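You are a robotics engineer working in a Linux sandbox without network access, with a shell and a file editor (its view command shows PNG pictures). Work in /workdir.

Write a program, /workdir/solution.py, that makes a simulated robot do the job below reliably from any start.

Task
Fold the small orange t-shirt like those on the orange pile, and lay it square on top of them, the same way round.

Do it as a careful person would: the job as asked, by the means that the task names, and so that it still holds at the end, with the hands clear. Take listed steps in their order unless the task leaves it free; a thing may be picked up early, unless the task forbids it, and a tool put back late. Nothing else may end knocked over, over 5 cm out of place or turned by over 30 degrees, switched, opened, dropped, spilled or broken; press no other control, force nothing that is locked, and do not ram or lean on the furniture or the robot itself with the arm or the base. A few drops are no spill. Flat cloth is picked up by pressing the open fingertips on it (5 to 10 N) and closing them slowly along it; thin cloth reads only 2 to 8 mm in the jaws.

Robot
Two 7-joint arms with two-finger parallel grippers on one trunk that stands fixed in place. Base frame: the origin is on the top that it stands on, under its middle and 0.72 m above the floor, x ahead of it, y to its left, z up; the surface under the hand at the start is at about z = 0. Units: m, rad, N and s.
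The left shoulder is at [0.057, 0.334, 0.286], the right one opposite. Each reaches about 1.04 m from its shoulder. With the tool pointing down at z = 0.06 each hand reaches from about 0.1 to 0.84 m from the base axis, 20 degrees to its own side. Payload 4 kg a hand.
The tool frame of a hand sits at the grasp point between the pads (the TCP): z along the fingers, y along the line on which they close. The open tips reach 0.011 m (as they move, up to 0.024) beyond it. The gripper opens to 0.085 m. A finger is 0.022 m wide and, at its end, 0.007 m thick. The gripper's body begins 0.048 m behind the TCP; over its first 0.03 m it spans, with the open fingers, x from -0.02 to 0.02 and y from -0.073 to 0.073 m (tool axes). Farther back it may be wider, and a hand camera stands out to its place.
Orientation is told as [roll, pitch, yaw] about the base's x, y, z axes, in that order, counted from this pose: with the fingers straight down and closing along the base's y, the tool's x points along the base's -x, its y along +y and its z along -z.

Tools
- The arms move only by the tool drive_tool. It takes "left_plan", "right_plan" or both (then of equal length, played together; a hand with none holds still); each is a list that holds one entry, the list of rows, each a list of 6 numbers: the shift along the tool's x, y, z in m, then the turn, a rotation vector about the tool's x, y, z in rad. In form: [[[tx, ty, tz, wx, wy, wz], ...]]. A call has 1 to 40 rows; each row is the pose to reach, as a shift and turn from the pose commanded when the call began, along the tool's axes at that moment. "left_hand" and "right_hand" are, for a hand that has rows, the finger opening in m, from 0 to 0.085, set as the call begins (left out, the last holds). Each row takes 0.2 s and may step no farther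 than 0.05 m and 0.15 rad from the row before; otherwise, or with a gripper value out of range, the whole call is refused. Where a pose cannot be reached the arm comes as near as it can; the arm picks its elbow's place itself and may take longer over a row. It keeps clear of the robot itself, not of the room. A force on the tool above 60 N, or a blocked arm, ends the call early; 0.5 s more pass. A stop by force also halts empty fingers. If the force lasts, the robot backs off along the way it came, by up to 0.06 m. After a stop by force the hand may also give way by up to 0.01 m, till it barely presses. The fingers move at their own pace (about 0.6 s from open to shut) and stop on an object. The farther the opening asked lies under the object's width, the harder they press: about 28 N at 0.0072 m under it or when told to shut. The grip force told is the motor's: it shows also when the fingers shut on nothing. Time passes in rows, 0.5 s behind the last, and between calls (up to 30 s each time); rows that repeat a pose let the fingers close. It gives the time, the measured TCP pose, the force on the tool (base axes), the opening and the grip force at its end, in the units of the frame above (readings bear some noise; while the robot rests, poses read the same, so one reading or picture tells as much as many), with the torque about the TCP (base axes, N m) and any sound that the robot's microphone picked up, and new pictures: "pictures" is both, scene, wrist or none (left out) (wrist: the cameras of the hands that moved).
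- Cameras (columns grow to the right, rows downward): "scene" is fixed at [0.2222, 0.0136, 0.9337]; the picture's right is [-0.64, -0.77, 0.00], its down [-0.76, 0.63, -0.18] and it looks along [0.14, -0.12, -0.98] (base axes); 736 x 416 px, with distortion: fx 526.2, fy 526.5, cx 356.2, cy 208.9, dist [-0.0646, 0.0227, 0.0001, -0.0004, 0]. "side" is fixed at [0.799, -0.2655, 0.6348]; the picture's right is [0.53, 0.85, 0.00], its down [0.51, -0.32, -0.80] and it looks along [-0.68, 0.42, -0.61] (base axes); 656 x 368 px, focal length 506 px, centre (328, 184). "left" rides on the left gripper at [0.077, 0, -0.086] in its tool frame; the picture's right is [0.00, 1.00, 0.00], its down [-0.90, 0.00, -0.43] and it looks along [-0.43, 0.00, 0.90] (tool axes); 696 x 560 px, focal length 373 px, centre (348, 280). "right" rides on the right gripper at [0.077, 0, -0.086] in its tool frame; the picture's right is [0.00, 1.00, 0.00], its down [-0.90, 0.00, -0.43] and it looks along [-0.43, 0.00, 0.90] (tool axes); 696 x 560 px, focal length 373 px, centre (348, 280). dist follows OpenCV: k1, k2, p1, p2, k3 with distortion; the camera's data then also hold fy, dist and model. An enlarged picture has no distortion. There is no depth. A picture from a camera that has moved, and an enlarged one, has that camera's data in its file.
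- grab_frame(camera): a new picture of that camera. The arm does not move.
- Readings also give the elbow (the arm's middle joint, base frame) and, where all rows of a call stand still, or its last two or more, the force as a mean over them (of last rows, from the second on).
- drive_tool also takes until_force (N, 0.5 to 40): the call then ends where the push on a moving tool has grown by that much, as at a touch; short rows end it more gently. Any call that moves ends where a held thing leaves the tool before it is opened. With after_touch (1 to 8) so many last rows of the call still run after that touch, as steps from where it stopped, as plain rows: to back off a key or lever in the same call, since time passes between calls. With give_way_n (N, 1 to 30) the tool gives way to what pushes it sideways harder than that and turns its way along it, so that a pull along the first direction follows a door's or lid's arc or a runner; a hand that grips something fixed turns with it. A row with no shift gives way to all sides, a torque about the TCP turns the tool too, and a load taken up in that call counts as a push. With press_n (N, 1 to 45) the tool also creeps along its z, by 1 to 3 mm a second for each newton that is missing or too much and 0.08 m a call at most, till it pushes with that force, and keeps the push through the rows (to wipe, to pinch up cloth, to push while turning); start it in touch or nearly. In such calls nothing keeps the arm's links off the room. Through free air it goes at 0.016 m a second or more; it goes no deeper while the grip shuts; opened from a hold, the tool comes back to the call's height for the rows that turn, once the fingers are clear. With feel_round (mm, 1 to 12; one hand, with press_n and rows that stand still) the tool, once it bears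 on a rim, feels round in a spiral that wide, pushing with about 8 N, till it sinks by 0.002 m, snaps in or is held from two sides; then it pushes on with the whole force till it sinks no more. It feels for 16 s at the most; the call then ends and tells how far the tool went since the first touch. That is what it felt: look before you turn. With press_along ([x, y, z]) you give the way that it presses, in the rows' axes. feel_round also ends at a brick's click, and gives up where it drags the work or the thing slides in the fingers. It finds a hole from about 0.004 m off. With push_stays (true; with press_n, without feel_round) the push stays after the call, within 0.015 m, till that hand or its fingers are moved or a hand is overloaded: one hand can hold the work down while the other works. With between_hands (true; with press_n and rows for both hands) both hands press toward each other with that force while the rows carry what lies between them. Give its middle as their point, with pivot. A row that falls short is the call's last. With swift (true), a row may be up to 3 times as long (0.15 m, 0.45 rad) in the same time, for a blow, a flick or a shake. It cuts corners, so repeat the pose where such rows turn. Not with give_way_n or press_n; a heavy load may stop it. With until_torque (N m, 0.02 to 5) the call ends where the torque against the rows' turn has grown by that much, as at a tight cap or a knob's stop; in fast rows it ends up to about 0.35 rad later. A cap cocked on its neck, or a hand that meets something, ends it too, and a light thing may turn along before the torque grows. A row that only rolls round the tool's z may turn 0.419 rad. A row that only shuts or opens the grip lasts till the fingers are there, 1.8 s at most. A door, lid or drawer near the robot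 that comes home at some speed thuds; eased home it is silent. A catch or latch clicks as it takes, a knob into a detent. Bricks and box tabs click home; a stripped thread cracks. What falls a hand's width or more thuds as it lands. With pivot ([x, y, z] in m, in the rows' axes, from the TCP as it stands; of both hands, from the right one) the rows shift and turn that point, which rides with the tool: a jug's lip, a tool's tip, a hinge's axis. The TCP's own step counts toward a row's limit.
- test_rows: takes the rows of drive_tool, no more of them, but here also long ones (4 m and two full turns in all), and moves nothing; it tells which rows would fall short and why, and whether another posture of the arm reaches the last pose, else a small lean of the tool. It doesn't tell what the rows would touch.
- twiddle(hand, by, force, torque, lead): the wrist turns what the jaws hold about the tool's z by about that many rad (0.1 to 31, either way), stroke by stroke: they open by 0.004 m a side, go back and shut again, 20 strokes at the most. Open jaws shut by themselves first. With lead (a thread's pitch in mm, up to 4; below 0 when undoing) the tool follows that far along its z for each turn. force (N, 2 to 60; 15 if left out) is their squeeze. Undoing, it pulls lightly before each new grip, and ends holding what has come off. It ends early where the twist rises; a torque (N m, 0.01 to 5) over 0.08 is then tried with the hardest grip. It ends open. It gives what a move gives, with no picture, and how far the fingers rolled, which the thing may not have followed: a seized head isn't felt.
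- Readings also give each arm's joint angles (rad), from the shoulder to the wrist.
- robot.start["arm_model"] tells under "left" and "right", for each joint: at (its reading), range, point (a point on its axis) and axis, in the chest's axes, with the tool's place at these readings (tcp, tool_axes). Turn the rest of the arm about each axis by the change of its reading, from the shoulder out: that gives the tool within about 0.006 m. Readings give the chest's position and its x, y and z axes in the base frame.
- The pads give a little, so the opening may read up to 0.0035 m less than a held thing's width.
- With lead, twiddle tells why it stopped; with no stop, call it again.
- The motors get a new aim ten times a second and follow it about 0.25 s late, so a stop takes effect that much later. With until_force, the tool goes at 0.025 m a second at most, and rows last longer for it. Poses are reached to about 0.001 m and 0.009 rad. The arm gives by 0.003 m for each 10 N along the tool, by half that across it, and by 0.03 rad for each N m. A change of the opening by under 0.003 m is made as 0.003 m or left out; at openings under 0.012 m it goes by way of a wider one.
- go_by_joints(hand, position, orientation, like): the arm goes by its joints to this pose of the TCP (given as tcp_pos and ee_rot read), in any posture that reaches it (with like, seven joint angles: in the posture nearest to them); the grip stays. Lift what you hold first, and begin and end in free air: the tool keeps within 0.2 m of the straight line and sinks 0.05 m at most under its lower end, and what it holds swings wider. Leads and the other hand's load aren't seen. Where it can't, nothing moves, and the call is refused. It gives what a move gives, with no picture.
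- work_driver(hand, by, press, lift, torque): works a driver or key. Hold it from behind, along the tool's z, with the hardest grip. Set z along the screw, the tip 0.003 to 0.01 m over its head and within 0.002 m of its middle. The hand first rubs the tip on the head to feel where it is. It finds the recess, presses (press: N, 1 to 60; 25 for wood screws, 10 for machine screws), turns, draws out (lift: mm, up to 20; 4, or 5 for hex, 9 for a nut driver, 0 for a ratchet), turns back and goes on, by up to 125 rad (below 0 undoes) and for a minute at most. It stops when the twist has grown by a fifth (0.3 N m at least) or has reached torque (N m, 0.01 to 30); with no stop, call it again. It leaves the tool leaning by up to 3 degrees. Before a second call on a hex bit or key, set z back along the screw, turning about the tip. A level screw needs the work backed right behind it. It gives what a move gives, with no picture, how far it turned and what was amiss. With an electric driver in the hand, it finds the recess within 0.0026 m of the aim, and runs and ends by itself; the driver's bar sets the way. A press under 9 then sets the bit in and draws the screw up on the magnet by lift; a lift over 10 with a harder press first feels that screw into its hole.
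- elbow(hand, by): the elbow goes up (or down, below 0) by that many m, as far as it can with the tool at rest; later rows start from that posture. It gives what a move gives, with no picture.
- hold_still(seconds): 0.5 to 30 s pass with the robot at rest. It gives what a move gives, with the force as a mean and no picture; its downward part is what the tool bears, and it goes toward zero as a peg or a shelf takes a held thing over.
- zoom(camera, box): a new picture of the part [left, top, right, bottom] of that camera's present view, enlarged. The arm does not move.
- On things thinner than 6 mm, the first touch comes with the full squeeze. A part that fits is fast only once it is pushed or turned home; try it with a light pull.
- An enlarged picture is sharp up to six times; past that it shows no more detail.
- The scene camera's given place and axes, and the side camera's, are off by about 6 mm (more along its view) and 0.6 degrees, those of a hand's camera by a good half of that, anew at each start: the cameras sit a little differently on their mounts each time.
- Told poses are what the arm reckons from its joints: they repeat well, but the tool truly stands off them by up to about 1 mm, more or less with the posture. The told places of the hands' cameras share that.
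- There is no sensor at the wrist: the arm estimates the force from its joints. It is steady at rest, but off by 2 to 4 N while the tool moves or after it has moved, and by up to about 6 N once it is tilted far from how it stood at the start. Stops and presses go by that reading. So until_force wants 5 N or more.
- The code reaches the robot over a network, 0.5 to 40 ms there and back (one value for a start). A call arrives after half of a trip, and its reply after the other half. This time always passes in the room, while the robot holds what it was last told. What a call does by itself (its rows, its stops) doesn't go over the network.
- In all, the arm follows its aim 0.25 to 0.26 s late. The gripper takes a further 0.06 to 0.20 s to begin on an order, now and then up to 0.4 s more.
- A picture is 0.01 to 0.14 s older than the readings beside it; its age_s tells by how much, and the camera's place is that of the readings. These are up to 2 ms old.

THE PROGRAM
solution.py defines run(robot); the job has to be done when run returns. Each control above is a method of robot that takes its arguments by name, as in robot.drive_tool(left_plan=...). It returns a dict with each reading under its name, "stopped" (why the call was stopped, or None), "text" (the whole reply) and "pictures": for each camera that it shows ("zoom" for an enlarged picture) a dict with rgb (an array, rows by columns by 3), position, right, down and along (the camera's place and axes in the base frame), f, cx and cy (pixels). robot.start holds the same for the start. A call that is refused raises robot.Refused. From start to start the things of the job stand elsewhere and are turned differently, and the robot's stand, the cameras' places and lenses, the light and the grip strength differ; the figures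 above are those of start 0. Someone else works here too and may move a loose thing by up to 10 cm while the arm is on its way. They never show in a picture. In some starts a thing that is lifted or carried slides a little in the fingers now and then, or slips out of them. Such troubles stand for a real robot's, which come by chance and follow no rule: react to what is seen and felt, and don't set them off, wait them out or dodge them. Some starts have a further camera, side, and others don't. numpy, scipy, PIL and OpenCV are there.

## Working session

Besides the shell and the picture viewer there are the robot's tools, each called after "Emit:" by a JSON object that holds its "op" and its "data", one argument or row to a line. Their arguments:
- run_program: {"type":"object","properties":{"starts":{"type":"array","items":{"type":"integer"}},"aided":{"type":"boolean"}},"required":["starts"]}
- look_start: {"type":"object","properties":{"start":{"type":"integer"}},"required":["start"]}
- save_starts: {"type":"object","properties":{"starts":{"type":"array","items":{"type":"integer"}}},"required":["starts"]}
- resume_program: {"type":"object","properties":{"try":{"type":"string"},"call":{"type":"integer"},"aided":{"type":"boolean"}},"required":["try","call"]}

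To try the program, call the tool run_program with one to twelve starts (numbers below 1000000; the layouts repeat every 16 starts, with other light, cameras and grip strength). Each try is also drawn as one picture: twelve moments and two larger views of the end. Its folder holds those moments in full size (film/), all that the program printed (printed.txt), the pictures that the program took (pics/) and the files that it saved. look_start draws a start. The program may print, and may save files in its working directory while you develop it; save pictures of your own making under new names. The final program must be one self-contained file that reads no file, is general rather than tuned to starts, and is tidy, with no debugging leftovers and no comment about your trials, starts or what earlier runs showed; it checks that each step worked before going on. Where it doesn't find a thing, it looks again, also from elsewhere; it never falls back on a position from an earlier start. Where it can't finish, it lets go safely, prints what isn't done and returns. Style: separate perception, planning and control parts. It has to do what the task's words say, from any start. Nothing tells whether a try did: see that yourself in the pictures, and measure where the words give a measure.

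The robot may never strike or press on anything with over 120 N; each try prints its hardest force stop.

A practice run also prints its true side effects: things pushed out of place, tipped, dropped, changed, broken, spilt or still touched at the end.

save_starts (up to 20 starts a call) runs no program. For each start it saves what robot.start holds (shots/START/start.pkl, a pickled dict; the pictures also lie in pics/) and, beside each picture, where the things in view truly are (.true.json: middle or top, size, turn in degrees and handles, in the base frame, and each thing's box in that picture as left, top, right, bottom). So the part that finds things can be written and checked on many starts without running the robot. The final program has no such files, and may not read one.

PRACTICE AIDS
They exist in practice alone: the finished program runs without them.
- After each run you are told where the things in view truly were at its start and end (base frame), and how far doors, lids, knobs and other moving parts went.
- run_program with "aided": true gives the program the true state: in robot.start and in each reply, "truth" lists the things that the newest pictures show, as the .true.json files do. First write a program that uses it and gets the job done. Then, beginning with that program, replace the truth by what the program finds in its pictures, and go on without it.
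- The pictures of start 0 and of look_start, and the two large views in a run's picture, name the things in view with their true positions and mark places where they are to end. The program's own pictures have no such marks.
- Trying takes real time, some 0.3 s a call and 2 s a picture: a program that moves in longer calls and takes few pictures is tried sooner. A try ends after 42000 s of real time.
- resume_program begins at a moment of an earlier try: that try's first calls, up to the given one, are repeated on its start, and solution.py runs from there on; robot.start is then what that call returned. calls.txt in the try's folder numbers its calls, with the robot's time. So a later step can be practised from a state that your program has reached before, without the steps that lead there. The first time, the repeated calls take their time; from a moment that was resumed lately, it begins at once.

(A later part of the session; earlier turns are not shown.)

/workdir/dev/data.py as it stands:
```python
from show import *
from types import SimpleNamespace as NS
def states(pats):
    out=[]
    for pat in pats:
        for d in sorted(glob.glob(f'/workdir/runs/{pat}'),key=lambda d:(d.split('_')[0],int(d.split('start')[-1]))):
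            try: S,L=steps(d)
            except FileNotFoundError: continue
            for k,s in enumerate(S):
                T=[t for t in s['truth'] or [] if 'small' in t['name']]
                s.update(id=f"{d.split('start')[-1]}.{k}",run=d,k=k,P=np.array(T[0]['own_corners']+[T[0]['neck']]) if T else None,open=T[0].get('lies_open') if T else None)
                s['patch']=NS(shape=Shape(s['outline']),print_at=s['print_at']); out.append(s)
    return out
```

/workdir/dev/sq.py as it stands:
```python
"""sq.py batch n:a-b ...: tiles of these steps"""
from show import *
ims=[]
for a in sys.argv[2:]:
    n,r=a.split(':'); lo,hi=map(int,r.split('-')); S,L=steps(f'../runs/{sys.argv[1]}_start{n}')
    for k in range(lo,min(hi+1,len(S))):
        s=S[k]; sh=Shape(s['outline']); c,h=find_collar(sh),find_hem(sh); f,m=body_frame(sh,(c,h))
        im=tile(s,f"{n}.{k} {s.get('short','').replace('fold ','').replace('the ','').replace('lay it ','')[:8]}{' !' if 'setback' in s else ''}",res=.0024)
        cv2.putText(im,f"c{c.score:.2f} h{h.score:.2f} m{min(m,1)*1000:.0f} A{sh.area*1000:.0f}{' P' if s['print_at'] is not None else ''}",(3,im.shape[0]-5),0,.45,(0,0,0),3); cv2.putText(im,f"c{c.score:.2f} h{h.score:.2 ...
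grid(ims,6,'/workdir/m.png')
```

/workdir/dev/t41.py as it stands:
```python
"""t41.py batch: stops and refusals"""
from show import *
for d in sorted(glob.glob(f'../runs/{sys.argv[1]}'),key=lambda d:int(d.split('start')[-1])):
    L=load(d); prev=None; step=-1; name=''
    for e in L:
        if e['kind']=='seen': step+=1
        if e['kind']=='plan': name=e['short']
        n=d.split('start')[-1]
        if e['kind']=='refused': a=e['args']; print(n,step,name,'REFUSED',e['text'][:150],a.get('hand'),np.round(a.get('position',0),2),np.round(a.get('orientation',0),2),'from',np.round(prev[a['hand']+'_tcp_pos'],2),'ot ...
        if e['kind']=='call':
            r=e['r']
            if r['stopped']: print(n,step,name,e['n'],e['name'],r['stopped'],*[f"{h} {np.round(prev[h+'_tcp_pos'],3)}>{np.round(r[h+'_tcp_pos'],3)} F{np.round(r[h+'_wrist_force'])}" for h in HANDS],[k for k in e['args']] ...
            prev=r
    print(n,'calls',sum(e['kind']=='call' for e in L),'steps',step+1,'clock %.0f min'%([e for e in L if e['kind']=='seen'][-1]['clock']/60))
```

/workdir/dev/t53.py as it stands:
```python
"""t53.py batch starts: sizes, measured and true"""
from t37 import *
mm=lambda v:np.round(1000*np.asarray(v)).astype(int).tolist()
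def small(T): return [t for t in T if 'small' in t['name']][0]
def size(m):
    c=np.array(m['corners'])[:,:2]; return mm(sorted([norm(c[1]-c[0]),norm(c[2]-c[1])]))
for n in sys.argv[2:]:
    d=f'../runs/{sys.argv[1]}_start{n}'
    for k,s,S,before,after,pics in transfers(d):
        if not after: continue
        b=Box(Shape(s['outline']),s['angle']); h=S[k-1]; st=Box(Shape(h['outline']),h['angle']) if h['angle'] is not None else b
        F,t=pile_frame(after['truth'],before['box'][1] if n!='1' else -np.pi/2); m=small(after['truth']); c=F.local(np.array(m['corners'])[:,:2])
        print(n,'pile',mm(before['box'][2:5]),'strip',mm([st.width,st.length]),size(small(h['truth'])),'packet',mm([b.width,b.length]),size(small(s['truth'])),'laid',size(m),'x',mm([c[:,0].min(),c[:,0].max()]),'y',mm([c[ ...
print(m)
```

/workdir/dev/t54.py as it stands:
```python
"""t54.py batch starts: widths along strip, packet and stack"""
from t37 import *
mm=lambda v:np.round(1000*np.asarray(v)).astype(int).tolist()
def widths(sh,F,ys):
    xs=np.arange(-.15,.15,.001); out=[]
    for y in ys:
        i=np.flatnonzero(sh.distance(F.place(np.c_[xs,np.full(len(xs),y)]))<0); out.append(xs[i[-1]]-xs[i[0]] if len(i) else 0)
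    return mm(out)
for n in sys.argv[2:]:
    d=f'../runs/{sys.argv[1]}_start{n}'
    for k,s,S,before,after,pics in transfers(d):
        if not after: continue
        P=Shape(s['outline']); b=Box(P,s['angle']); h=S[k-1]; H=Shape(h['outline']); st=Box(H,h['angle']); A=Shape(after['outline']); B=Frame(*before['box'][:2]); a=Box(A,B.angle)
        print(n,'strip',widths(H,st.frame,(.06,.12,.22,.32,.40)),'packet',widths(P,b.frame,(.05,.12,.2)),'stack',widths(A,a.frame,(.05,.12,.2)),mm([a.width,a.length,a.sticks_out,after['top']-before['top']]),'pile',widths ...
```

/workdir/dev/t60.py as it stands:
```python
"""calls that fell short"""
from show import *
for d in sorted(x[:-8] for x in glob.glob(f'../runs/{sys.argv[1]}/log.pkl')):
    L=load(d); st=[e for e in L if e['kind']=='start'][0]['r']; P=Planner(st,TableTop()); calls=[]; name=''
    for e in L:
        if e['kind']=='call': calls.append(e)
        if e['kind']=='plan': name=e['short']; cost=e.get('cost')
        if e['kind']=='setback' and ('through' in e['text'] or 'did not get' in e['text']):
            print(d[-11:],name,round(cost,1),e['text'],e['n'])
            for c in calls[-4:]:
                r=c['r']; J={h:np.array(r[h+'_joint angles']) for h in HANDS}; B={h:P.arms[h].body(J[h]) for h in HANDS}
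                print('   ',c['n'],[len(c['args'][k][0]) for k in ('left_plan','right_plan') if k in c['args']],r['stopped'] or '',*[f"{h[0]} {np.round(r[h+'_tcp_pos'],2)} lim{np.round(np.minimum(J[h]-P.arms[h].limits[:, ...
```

```bash
cd /workdir/dev; export OMP_NUM_THREADS=1 OPENBLAS_NUM_THREADS=1; S="1023 1022 1026 1003 1025 1011 1015 1018 1005 1008 1017"; python t53.py 018 $S; python t54.py 018 $S; ls t*.py | tr '\n' ' '; cat t37.py | head -60
```

```text
1023 pile [178, 223, 4] strip [169, 435] [155, 412] packet [175, 233] [153, 193] laid [154, 203] x [-104, 87] y [-107, 111] hem [[22, -60], [-75, -76]] neck [-10, -112]
1022 pile [180, 225, 3] strip [187, 427] [165, 400] packet [198, 217] [176, 195] laid [191, 199] x [-113, 98] y [-102, 97] hem [[76, -75], [-51, -86]] neck [-18, -114]
1026 pile [182, 221, 3] strip [171, 439] [174, 416] packet [179, 219] [180, 189] laid [166, 212] x [-93, 87] y [-103, 108] hem [[32, -83], [-22, -85]] neck [-3, -106]
1003 pile [180, 223, 3] strip [181, 435] [165, 422] packet [190, 219] [185, 197] laid [186, 211] x [-96, 90] y [-106, 105] hem [[97, -81], [-31, -95]] neck [-19, -110]
1025 pile [179, 214, 4] strip [181, 435] [162, 416] packet [194, 235] [193, 208] laid [176, 216] x [-102, 97] y [-112, 106] hem [[78, -57], [-61, -57]] neck [1, -120]
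1011 pile [175, 221, 4] strip [170, 436] [175, 418] packet [182, 219] [177, 194] laid [185, 208] x [-98, 87] y [-101, 109] hem [[31, -70], [-37, -65]] neck [-1, -106]
1015 pile [182, 222, 2] strip [184, 437] [160, 414] packet [198, 230] [172, 196] laid [203, 206] x [-100, 106] y [-97, 105] hem [[67, -58], [-17, -80]] neck [-11, -120]
1018 pile [180, 225, 3] strip [174, 425] [160, 409] packet [187, 227] [179, 202] laid [181, 218] x [-90, 91] y [-98, 120] hem [[72, -50], [-47, -38]] neck [-1, -107]
1005 pile [180, 221, 4] strip [189, 445] [164, 418] packet [198, 225] [184, 197] laid [189, 201] x [-101, 90] y [-97, 103] hem [[45, -74], [-60, -82]] neck [-6, -114]
1008 pile [180, 224, 4] strip [176, 431] [160, 420] packet [184, 228] [183, 205] laid [169, 228] x [-90, 102] y [-122, 109] hem [[70, -65], [-21, -63]] neck [3, -119]
1017 pile [179, 222, 3] strip [182, 435] [197, 418] packet [193, 224] [195, 196] laid [195, 216] x [-91, 104] y [-109, 107] hem [[24, -72], [-53, -56]] neck [15, -114]
{'name': 'small orange t-shirt', 'centre': [0.385, 0.427, 0.056], 'corners': [[0.497, 0.501, 0.062], [0.284, 0.534, 0.05], [0.264, 0.34, 0.04], [0.473, 0.331, 0.062]], 'top_z': 0.079, 'own_corners': [[0.304, 0.415, 0.054], [0.331, 0.489, 0.058], [0.364, 0.505, 0.055], [0.356, 0.403, 0.051]], 'lies_open': 0.3, 'neck': [0.264, 0.43, 0.043]}
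1023 strip [176, 174, 171, 163, 154] packet [180, 178, 172] stack [197, 192, 172] [186, 226, 14, 34] pile [183, 178, 171] shift [-12, -12]
1022 strip [200, 196, 188, 174, 165] packet [202, 195, 198] stack [201, 199, 195] [199, 233, 5, 25] pile [180, 182, 174] shift [-10, -12]
1026 strip [172, 173, 173, 169, 160] packet [179, 179, 177] stack [183, 182, 165] [179, 223, 4, 34] pile [181, 183, 175] shift [1, -10]
1003 strip [187, 188, 184, 177, 166] packet [186, 194, 188] stack [210, 202, 189] [197, 233, 13, 25] pile [180, 181, 175] shift [-18, -10]
1025 strip [195, 188, 184, 173, 159] packet [197, 196, 193] stack [200, 194, 189] [192, 237, 8, 33] pile [110, 179, 166] shift [2, -27]
1011 strip [179, 179, 172, 165, 155] packet [180, 182, 183] stack [181, 182, 171] [181, 227, 4, 30] pile [180, 177, 168] shift [0, -9]
1015 strip [197, 194, 187, 175, 166] packet [204, 202, 196] stack [201, 191, 181] [187, 233, 9, 37] pile [182, 183, 175] shift [-14, -21]
1018 strip [183, 181, 179, 160, 155] packet [187, 187, 190] stack [187, 190, 184] [185, 242, 12, 34] pile [181, 182, 175] shift [2, -12]
1005 strip [200, 202, 193, 182, 168] packet [192, 200, 200] stack [208, 204, 193] [201, 233, 9, 29] pile [181, 182, 174] shift [-6, -9]
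1008 strip [180, 180, 178, 170, 162] packet [189, 183, 183] stack [185, 193, 179] [184, 237, 12, 33] pile [181, 182, 174] shift [-1, -22]
1017 strip [198, 193, 182, 169, 158] packet [197, 194, 190] stack [202, 193, 182] [191, 231, 10, 30] pile [183, 179, 170] shift [13, -18]
t1.py t10.py t11.py t12.py t13.py t14.py t15.py t16.py t17.py t18.py t19.py t2.py t20.py t21.py t22.py t23.py t24.py t25.py t26.py t27.py t28.py t29.py t3.py t30.py t31.py t32.py t33.py t34.py t35.py t36.py t37.py t38.py t39.py t4.py t40.py t41.py t42.py t43.py t44.py t45.py t46.py t47.py t48.py t49.py t5.py t50.py t51.py t52.py t53.py t54.py t55.py t56.py t57.py t58.py t59.py t6.py t60.py t61.py t62.py t63.py t7.py t8.py t9.py tfit.py tl.py """t37.py batch starts: truth in the frame of the top pile shirt after each first transfer"""
from t36 import *
def pile_frame(T,hint):
    t=max([t for t in T if 'folded' in t['name']],key=lambda t:t['centre'][2]); a=np.radians(t['yaw']); a+=np.pi*(np.cos(a-hint)<0)
    return Frame(t['centre'][:2],a),t
if __name__=='__main__':
  for i,n in enumerate(sys.argv[2:]):
    for k,s,S,before,after,pics in transfers(f'../runs/{sys.argv[1]}_start{n}'):
        if not after: continue
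        T0=load(f'../runs/{sys.argv[1]}_start{n}')[0]['r']['truth']; F,t=pile_frame(T0,before['box'][1] if n!='1' else -np.pi/2); m=[t for t in after['truth'] if 'small' in t['name']][0]
        B=Frame(*before['box'][:2]); w,l=before['box'][2:4]; mm=lambda v:np.round(1000*np.asarray(v)).astype(int).tolist()
        print(n,'MEAS mid',mm(F.local(B.place([0,l/2]))),'%.0f°'%np.degrees(wrap(B.angle-F.angle)),mm([w,l,before['top']]),'print',mm(F.local(before['print_at'])),'| SHIRT mid',mm(F.local(m['centre'][:2])),'corners',mm(F.local(np.array(m['corners'])[:,:2])),'topz',m['top_z'],'neck',mm(F.local(m['neck'][:2])),'print',mm(F.local(after['print_at'])),'top',mm(after['top']),'rel',[mm(F.local(r[-1,:2])) for r in s['routes'].values()])
```

View /workdir/runs/018_start1026/film.png

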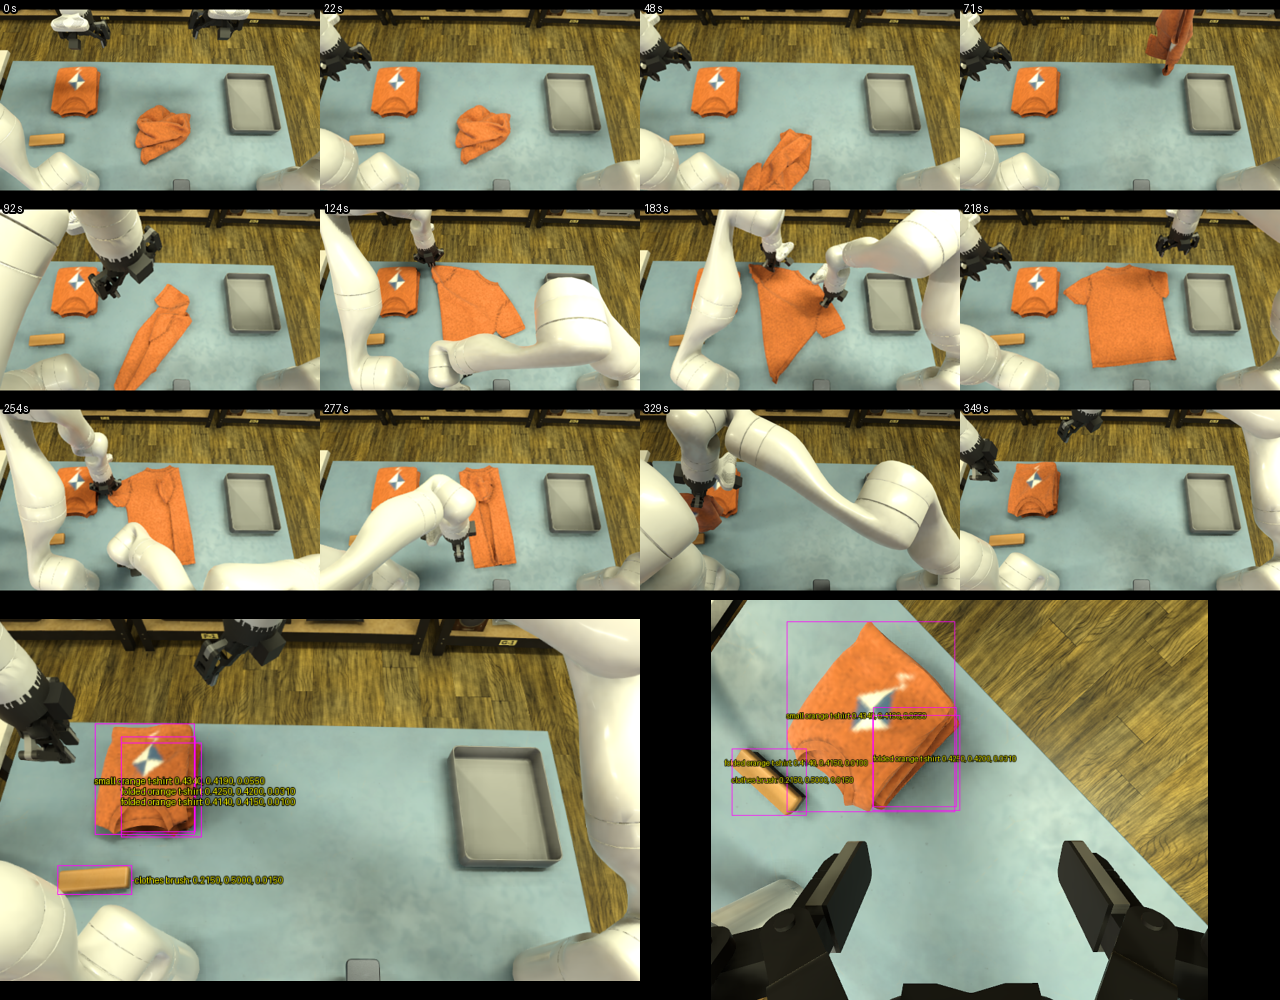

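```bash
cd /workdir/dev; export OMP_NUM_THREADS=1 OPENBLAS_NUM_THREADS=1; cat t36.py; cat t38.py t39.py | head -60
```

```text
"""t36.py batch starts...: strip, packet and result on the pile (first transfer)"""
from show import *
def pile_tile(p,before,label,res=.0011,z=.045):
    B=Frame(*before['box'][:2]); w,l=before['box'][2:4]
    return frame_tile(p,Frame(B.place([0,l/2]),B.angle),label,res,z,[[-w/2,-l/2],[w/2,-l/2],[w/2,l/2],[-w/2,l/2]])
def frame_tile(p,F,label,res=.0011,z=.004,poly=None,size=(.33,.33),dots=()):
    q=unpic(p); H,W=int(size[0]/res),int(size[1]/res); g=np.stack(np.meshgrid(-(np.arange(W)-W/2)*res,(np.arange(H)-H/2)*res),-1)
    u,v=proj(q,at_height(F.place(g),z)); im=cv2.remap(np.ascontiguousarray(q['rgb'][...,::-1]),u.astype('f4'),v.astype('f4'),cv2.INTER_LINEAR)
    px=lambda P:(np.asarray(P)*[-1,1]/res+[W/2,H/2]).astype('i4')
    if poly is not None: cv2.polylines(im,[px(poly)],True,(255,255,0),1)
    for d in dots: cv2.circle(im,tuple(px(F.local(d)).tolist()),3,(0,255,0),-1)
    cv2.putText(im,label,(4,16),0,0.55,(0,0,0),3); cv2.putText(im,label,(4,16),0,0.55,(255,255,255),1); return im
def transfers(d):
    S,L=steps(d); P=[e for e in L if e['kind']=='pile']
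    for k,s in enumerate(S):
        if s.get('name')==TRANSFER and 'calls' in s:
            n0=s['calls'][0]['n']; before=[e for e in P if e['n']<n0 and e['box']][-1]; after=[e for e in P if n0<e['n']<=s['calls'][-1]['n']]
            yield k,s,S,before,(after[0] if after else None),[p for e in s['calls'] if after and e['n']<=after[0]['n'] for c,p in e['pics'].items() if c in HANDS]
if __name__=='__main__':
  ims=[]
  for n in sys.argv[2:]:
    for k,s,S,before,after,pics in transfers(f'../runs/{sys.argv[1]}_start{n}'):
        if not pics: continue
        b=Box(Shape(s['outline']),s['angle']); w=' '.join('%.1f'%(1000*c['r'][h+'_width']) for c in s['calls'] if c['args'].get('left_hand')==0.0 for h in HANDS)
        ims.append(frame_tile(s['pics'][-1],Frame(b.middle,b.frame.angle),f"{n}.{k} {b.width:.3f}x{b.length:.3f}",dots=[r[0,:2] for r in s['routes'].values()]))
        ims.append(pile_tile(pics[-2],before,f"{n} w {w}"))
  grid(ims,6,'/workdir/m.png')
from data import *
for s in states([sys.argv[1]]):
    if s.get('name') in (FOLD_SIDE,FOLD_HEM,TRANSFER):
        m=[t for t in s['truth'] if 'small' in t['name']][0]; print(s['id'],s['name'][:10],m['top_z'],m['lies_open'],end=' | ' if s['name']!=TRANSFER else '\n')
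"""t39.py batch starts: the wrist pictures during the first transfer"""
from t36 import *
ims=[]
for n in sys.argv[2:]:
    for k,s,S,before,after,pics in transfers(f'../runs/{sys.argv[1]}_start{n}'):
        E=[e for e in s['calls'] if len(e['pics'])>2][:2]
        for e in E:
            r=e['r']; c=(np.array(r['left_tcp_pos'])+r['right_tcp_pos'])/2-[0,0,.1*(e is E[0])]
            for cam in ('side','left'):
                p=e['pics'].get(cam) or e['pics']['scene']; im=cv2.imdecode(p['jpg'],1)
                if cam=='side':
                    u,v=proj(p,c[None]); u,v=int(np.clip(u[0],0,im.shape[1])),int(np.clip(v[0],0,im.shape[0])); im=cv2.copyMakeBorder(im,200,200,200,200,0)[v+200-110:v+200+110,u+200-137:u+200+137]
                im=cv2.resize(im,(450,362),interpolation=cv2.INTER_CUBIC); cv2.putText(im,f"{n} {e['n']}",(3,15),0,.5,(0,255,255),1); ims.append(im)
grid(ims,4,'/workdir/m.png')
```

```bash
cd /workdir/dev; export OMP_NUM_THREADS=1 OPENBLAS_NUM_THREADS=1; S="1023 1022 1026 1003 1025 1011 1015 1018 1005 1008 1017"; python t36.py 018 $S; python t37.py 018 $S
```

```text
1023 MEAS mid [3, -5] 1° [178, 223, 36] print [3, 34] | SHIRT mid [-5, 7] corners [[78, 110], [-76, 111], [-104, -90], [87, -107]] topz 0.078 neck [-10, -112] print [-8, 21] top 70 rel [[57, 78], [-55, 77]]
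1022 MEAS mid [0, -4] -1° [180, 225, 33] print [2, 36] | SHIRT mid [-2, 2] corners [[98, 92], [-92, 97], [-113, -100], [88, -102]] topz 0.08 neck [-18, -114] print [-8, 23] top 58 rel [[70, 71], [-69, 71]]
1026 MEAS mid [0, 1] -0° [182, 221, 38] print [2, 41] | SHIRT mid [1, 9] corners [[84, 102], [-81, 108], [-93, -103], [87, -97]] topz 0.075 neck [-3, -106] print [4, 31] top 73 rel [[59, 78], [-55, 78]]
1003 MEAS mid [1, -3] -0° [180, 223, 40] print [3, 37] | SHIRT mid [7, 5] corners [[-84, 105], [-96, -106], [90, -98], [90, 103]] topz 0.078 neck [-19, -110] print [-16, 27] top 65 rel [[65, 75], [-62, 72]]
1025 MEAS mid [5, 1] 0° [179, 214, 33] print [7, 37] | SHIRT mid [3, 6] corners [[97, 106], [-79, 102], [-102, -112], [94, -104]] topz 0.08 neck [1, -120] print [9, 11] top 66 rel [[72, 86], [-61, 83]]
1011 MEAS mid [1, 1] 0° [175, 221, 43] print [2, 40] | SHIRT mid [-5, 14] corners [[-92, 107], [-98, -101], [87, -91], [77, 109]] topz 0.077 neck [-1, -106] print [2, 31] top 73 rel [[62, 77], [-60, 77]]
1015 MEAS mid [-1, -2] -1° [182, 222, 40] print [2, 36] | SHIRT mid [7, 8] corners [[-74, 105], [-100, -96], [106, -97], [90, 104]] topz 0.079 neck [-11, -120] print [-13, 15] top 77 rel [[70, 75], [-65, 82]]
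1018 MEAS mid [2, 4] -0° [180, 225, 32] print [4, 44] | SHIRT mid [4, 23] corners [[91, 115], [-90, 120], [-90, -98], [86, -96]] topz 0.083 neck [-1, -107] print [6, 32] top 65 rel [[67, 83], [-62, 87]]
1005 MEAS mid [3, 1] -0° [180, 221, 35] print [5, 40] | SHIRT mid [-2, 9] corners [[-96, 103], [-101, -97], [88, -96], [90, 103]] topz 0.077 neck [-6, -114] print [-1, 31] top 64 rel [[73, 82], [-65, 80]]
1008 MEAS mid [-2, -2] -0° [180, 224, 30] print [0, 37] | SHIRT mid [5, 7] corners [[78, 109], [-90, 105], [-75, -122], [102, -104]] topz 0.078 neck [3, -119] print [0, 15] top 63 rel [[61, 77], [-62, 76]]
1017 MEAS mid [0, -3] 1° [179, 222, 34] print [0, 37] | SHIRT mid [1, 6] corners [[-88, 107], [-91, -109], [104, -101], [84, 107]] topz 0.079 neck [15, -114] print [14, 19] top 64 rel [[64, 75], [-64, 78]]
```

View /workdir/m.png

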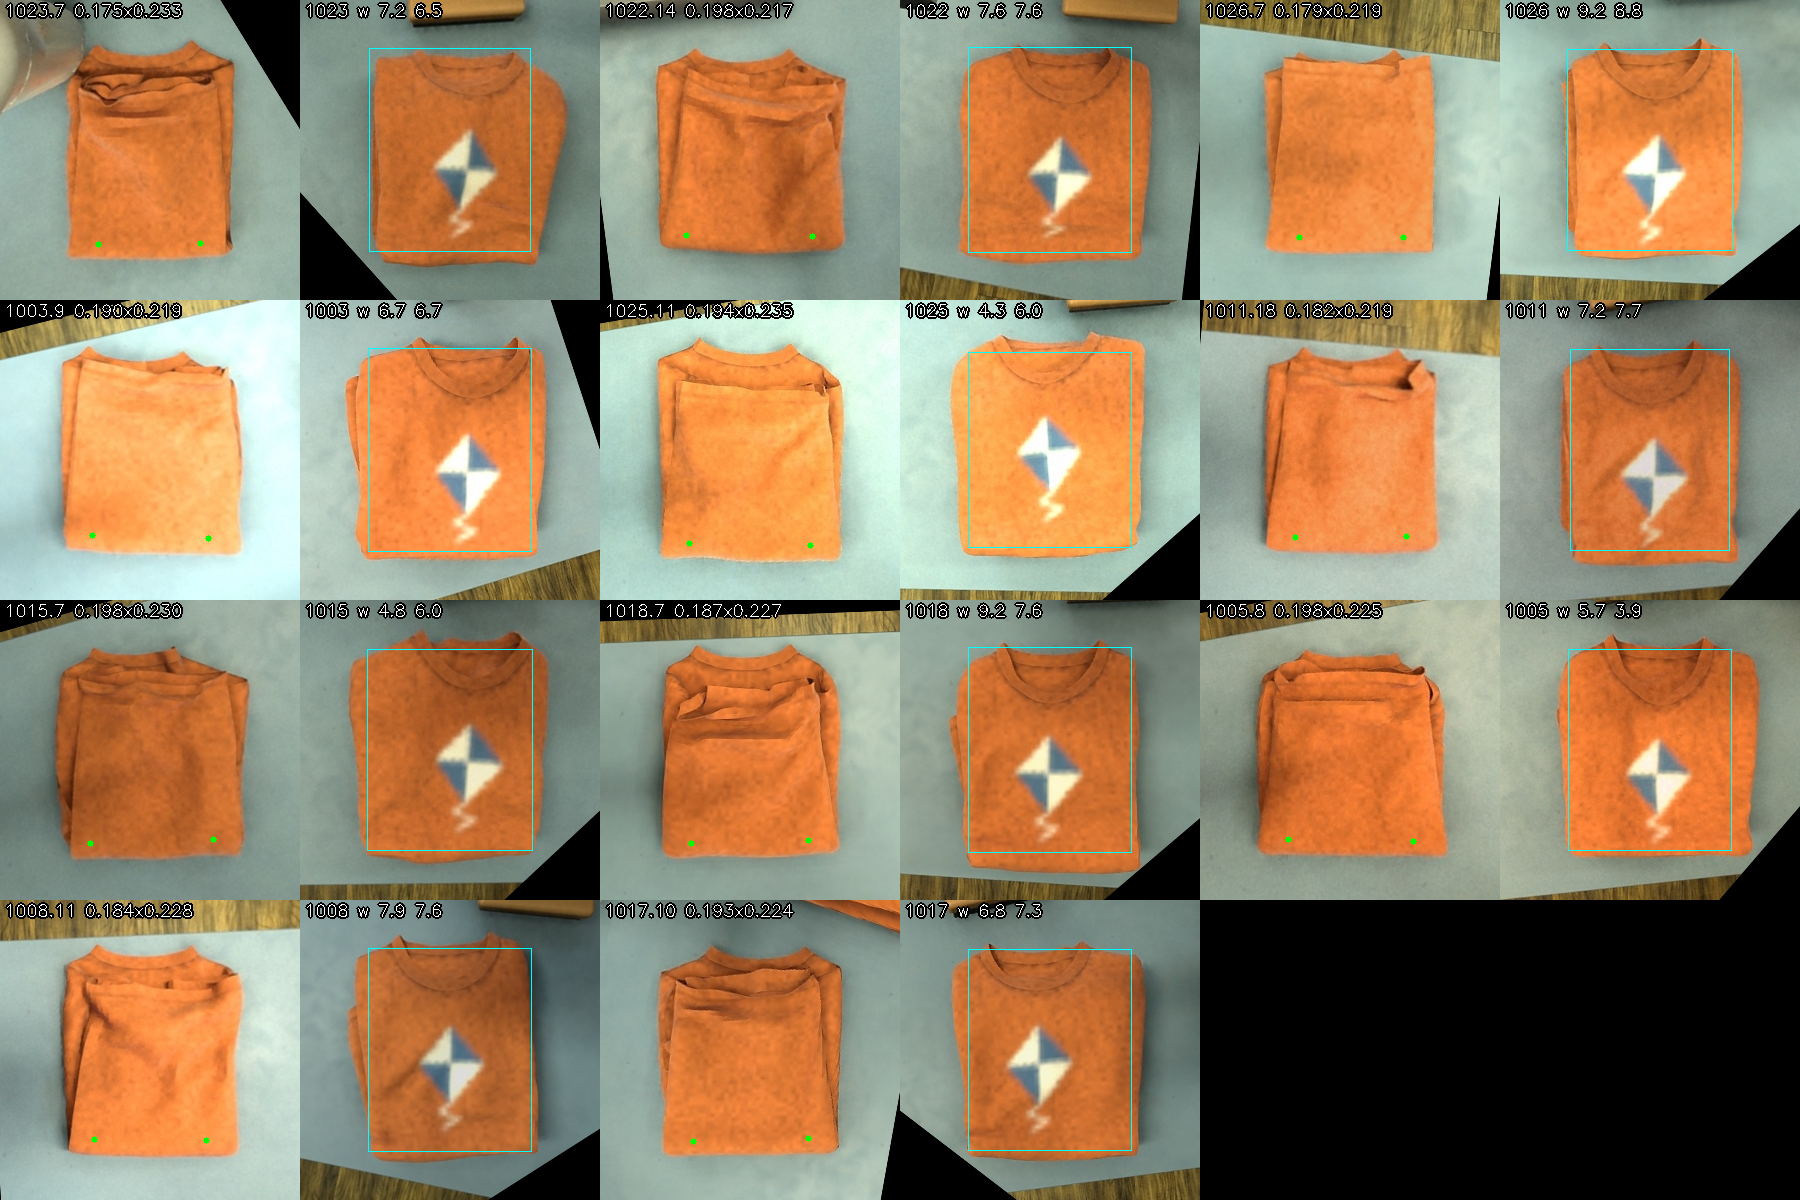

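```bash
cd /workdir/dev; export OMP_NUM_THREADS=1 OPENBLAS_NUM_THREADS=1; python sq.py 018 1013:0-23; python t41.py '018*'; python t60.py '018*'; cat t55.py; python t55.py 018 1013 1023 1022 1026 1003 1025 1011 1015 1018 1005 1008 1017
```

```text
1003 calls 198 steps 17 clock 141 min
1005 calls 123 steps 9 clock 69 min
1008 calls 149 steps 12 clock 94 min
1011 calls 238 steps 19 clock 150 min
1013 calls 217 steps 19 clock 152 min
1015 calls 100 steps 8 clock 59 min
1017 calls 143 steps 11 clock 88 min
1018 calls 105 steps 8 clock 58 min
1022 calls 198 steps 15 clock 118 min
1023 calls 120 steps 8 clock 108 min
1025 calls 152 steps 12 clock 92 min
1026 calls 106 steps 8 clock 57 min
8_start1013 collar 40.2 the hands did not get over the cloth 45
    42 [1]  l [ 0.21 -0.15  0.44] lim0.33q6 fix216 r [ 0.35 -0.46  0.3 ] lim0.71q4 fix239 gap86 []
    43 []  l [ 0.1  -0.17  0.17] lim0.98q6 fix52 r [ 0.35 -0.46  0.3 ] lim0.71q4 fix239 gap67 []
    44 []  l [ 0.1  -0.17  0.17] lim0.99q6 fix51 r [ 0.35 -0.36  0.17] lim0.37q4 fix187 gap102 []
    45 [3, 3]  l [ 0.12 -0.21  0.17] lim0.78q6 fix18 r [ 0.35 -0.36  0.17] lim0.37q4 fix187 gap74 []
8_start1013 collar 40.9 the hands did not get over the cloth 51
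    48 [1]  l [ 0.21 -0.14  0.47] lim0.29q6 fix226 r [ 0.35 -0.45  0.3 ] lim0.57q6 fix238 gap206 []
    49 []  l [ 0.1  -0.17  0.17] lim0.98q6 fix52 r [ 0.35 -0.46  0.3 ] lim0.57q6 fix238 gap117 []
    50 []  l [ 0.1  -0.17  0.17] lim0.98q6 fix52 r [ 0.34 -0.36  0.17] lim0.36q4 fix185 gap103 []
    51 [3, 3]  l [ 0.11 -0.21  0.17] lim0.77q6 fix17 r [ 0.34 -0.36  0.17] lim0.36q4 fix185 gap74 []
"""t55.py batch starts: side folds, commanded and achieved"""
from t36 import *
mm=lambda v:np.round(1000*np.asarray(v)).astype(int).tolist()
ims=[]
def edge(sh,F,side,y):
    xs=np.arange(0,.3,.001); i=np.flatnonzero(sh.distance(F.place(np.c_[side*xs,np.full(len(xs),y)]))<0); return xs[i[-1]] if len(i) else 0
for n in sys.argv[2:]:
    S,L=steps(f'../runs/{sys.argv[1]}_start{n.rstrip("+")}')
    for k in range(len(S)-2):
        if [s.get('name') for s in S[k:k+2]]==[FOLD_SIDE]*2 and S[k]['angle'] is None and S[k+2]['angle'] is not None and S[k+2].get('name')!=FOLD_SIDE:
            sh=[Shape(s['outline']) for s in S[k:k+3]]; F,m=body_frame(sh[0],(find_collar(sh[0]),find_hem(sh[0]))); txt=f'{n}.{k} {[s.get("short") for s in S[:k]][-1]} mis {m*1000:.0f}'
            for j in (0,1):
                R=sorted((F.local(r[:,:2]) for r in S[k+j]['routes'].values()),key=lambda r:r[0,1]); side=np.sign(R[0][0,0])
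                txt+=f" | pinch {mm(np.abs([r[0,0] for r in R]))} y{mm(R[0][0,1])} land {mm([side*r[-1,0] for r in R])} got {mm([edge(sh[j+1],F,side,y) for y in (.07,.15,.4)])} other {mm([edge(sh[j+1],F,-side,y)-edge(sh[j],F,-side,y) for y in (.07,.4)])}"
            print(txt)
            if n.endswith('+'): ims+=[frame_tile(s['pics'][-1],Frame(F.place([0,.21]),F.angle),f'{n}{k+j}',res=.0019,size=(.5,.56),dots=[r[i,:2] for r in s['routes'].values() for i in (0,-1)] if j<2 else []) for j,s in enumerate(S[k:k+3])]
if ims: grid(ims,6,'/workdir/m.png')
1013.9 hem mis 4 | pinch [176, 151] y79 land [57, 42] got [103, 104, 89] other [0, -1] | pinch [204, 150] y115 land [-7, 11] got [80, 80, 77] other [-1, 7]
1023.4 collar mis 8 | pinch [231, 149] y115 land [-20, 39] got [89, 90, 89] other [-16, -4] | pinch [197, 134] y100 land [-1, 10] got [92, 89, 81] other [-6, -15]
1022.11 hem mis 5 | pinch [173, 149] y75 land [59, 43] got [114, 110, 98] other [-3, -10] | pinch [217, 134] y116 land [-33, 12] got [90, 89, 77] other [-4, -9]
1026.4 collar mis 3 | pinch [196, 150] y78 land [15, 37] got [87, 89, 94] other [-19, -13] | pinch [222, 134] y116 land [-31, 5] got [88, 88, 76] other [-3, -11]
1003.6 collar mis 5 | pinch [171, 150] y102 land [43, 40] got [115, 115, 100] other [-25, -8] | pinch [216, 137] y114 land [-45, 3] got [66, 69, 71] other [5, -4]
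1025.8 hem mis 4 | pinch [187, 152] y81 land [47, 42] got [111, 109, 97] other [-4, -12] | pinch [182, 144] y155 land [12, 5] got [92, 81, 62] other [-6, 1]
1011.15 collar mis 5 | pinch [194, 153] y78 land [18, 35] got [104, 102, 95] other [-11, -17] | pinch [192, 130] y99 land [-22, 8] got [80, 82, 74] other [-4, -13]
1015.4 hem mis 11 | pinch [165, 152] y86 land [65, 38] got [106, 98, 94] other [-7, -13] | pinch [166, 137] y82 land [23, 9] got [92, 94, 76] other [-1, -3]
1018.4 collar mis 6 | pinch [194, 147] y164 land [20, 43] got [97, 97, 100] other [-4, -9] | pinch [194, 140] y166 land [-7, -2] got [88, 82, 57] other [-2, -2]
1005.5 hem mis 10 | pinch [166, 145] y88 land [66, 47] got [103, 103, 96] other [-1, -8] | pinch [196, 139] y135 land [0, 1] got [93, 88, 64] other [3, 6]
1008.8 collar mis 7 | pinch [171, 148] y97 land [43, 42] got [96, 93, 89] other [-13, -8] | pinch [186, 130] y97 land [6, 22] got [85, 91, 85] other [-2, -12]
1017.7 hem mis 3 | pinch [185, 148] y106 land [47, 44] got [115, 111, 97] other [-10, -9] | pinch [190, 142] y149 land [-5, 4] got [95, 90, 72] other [-13, -12]
```

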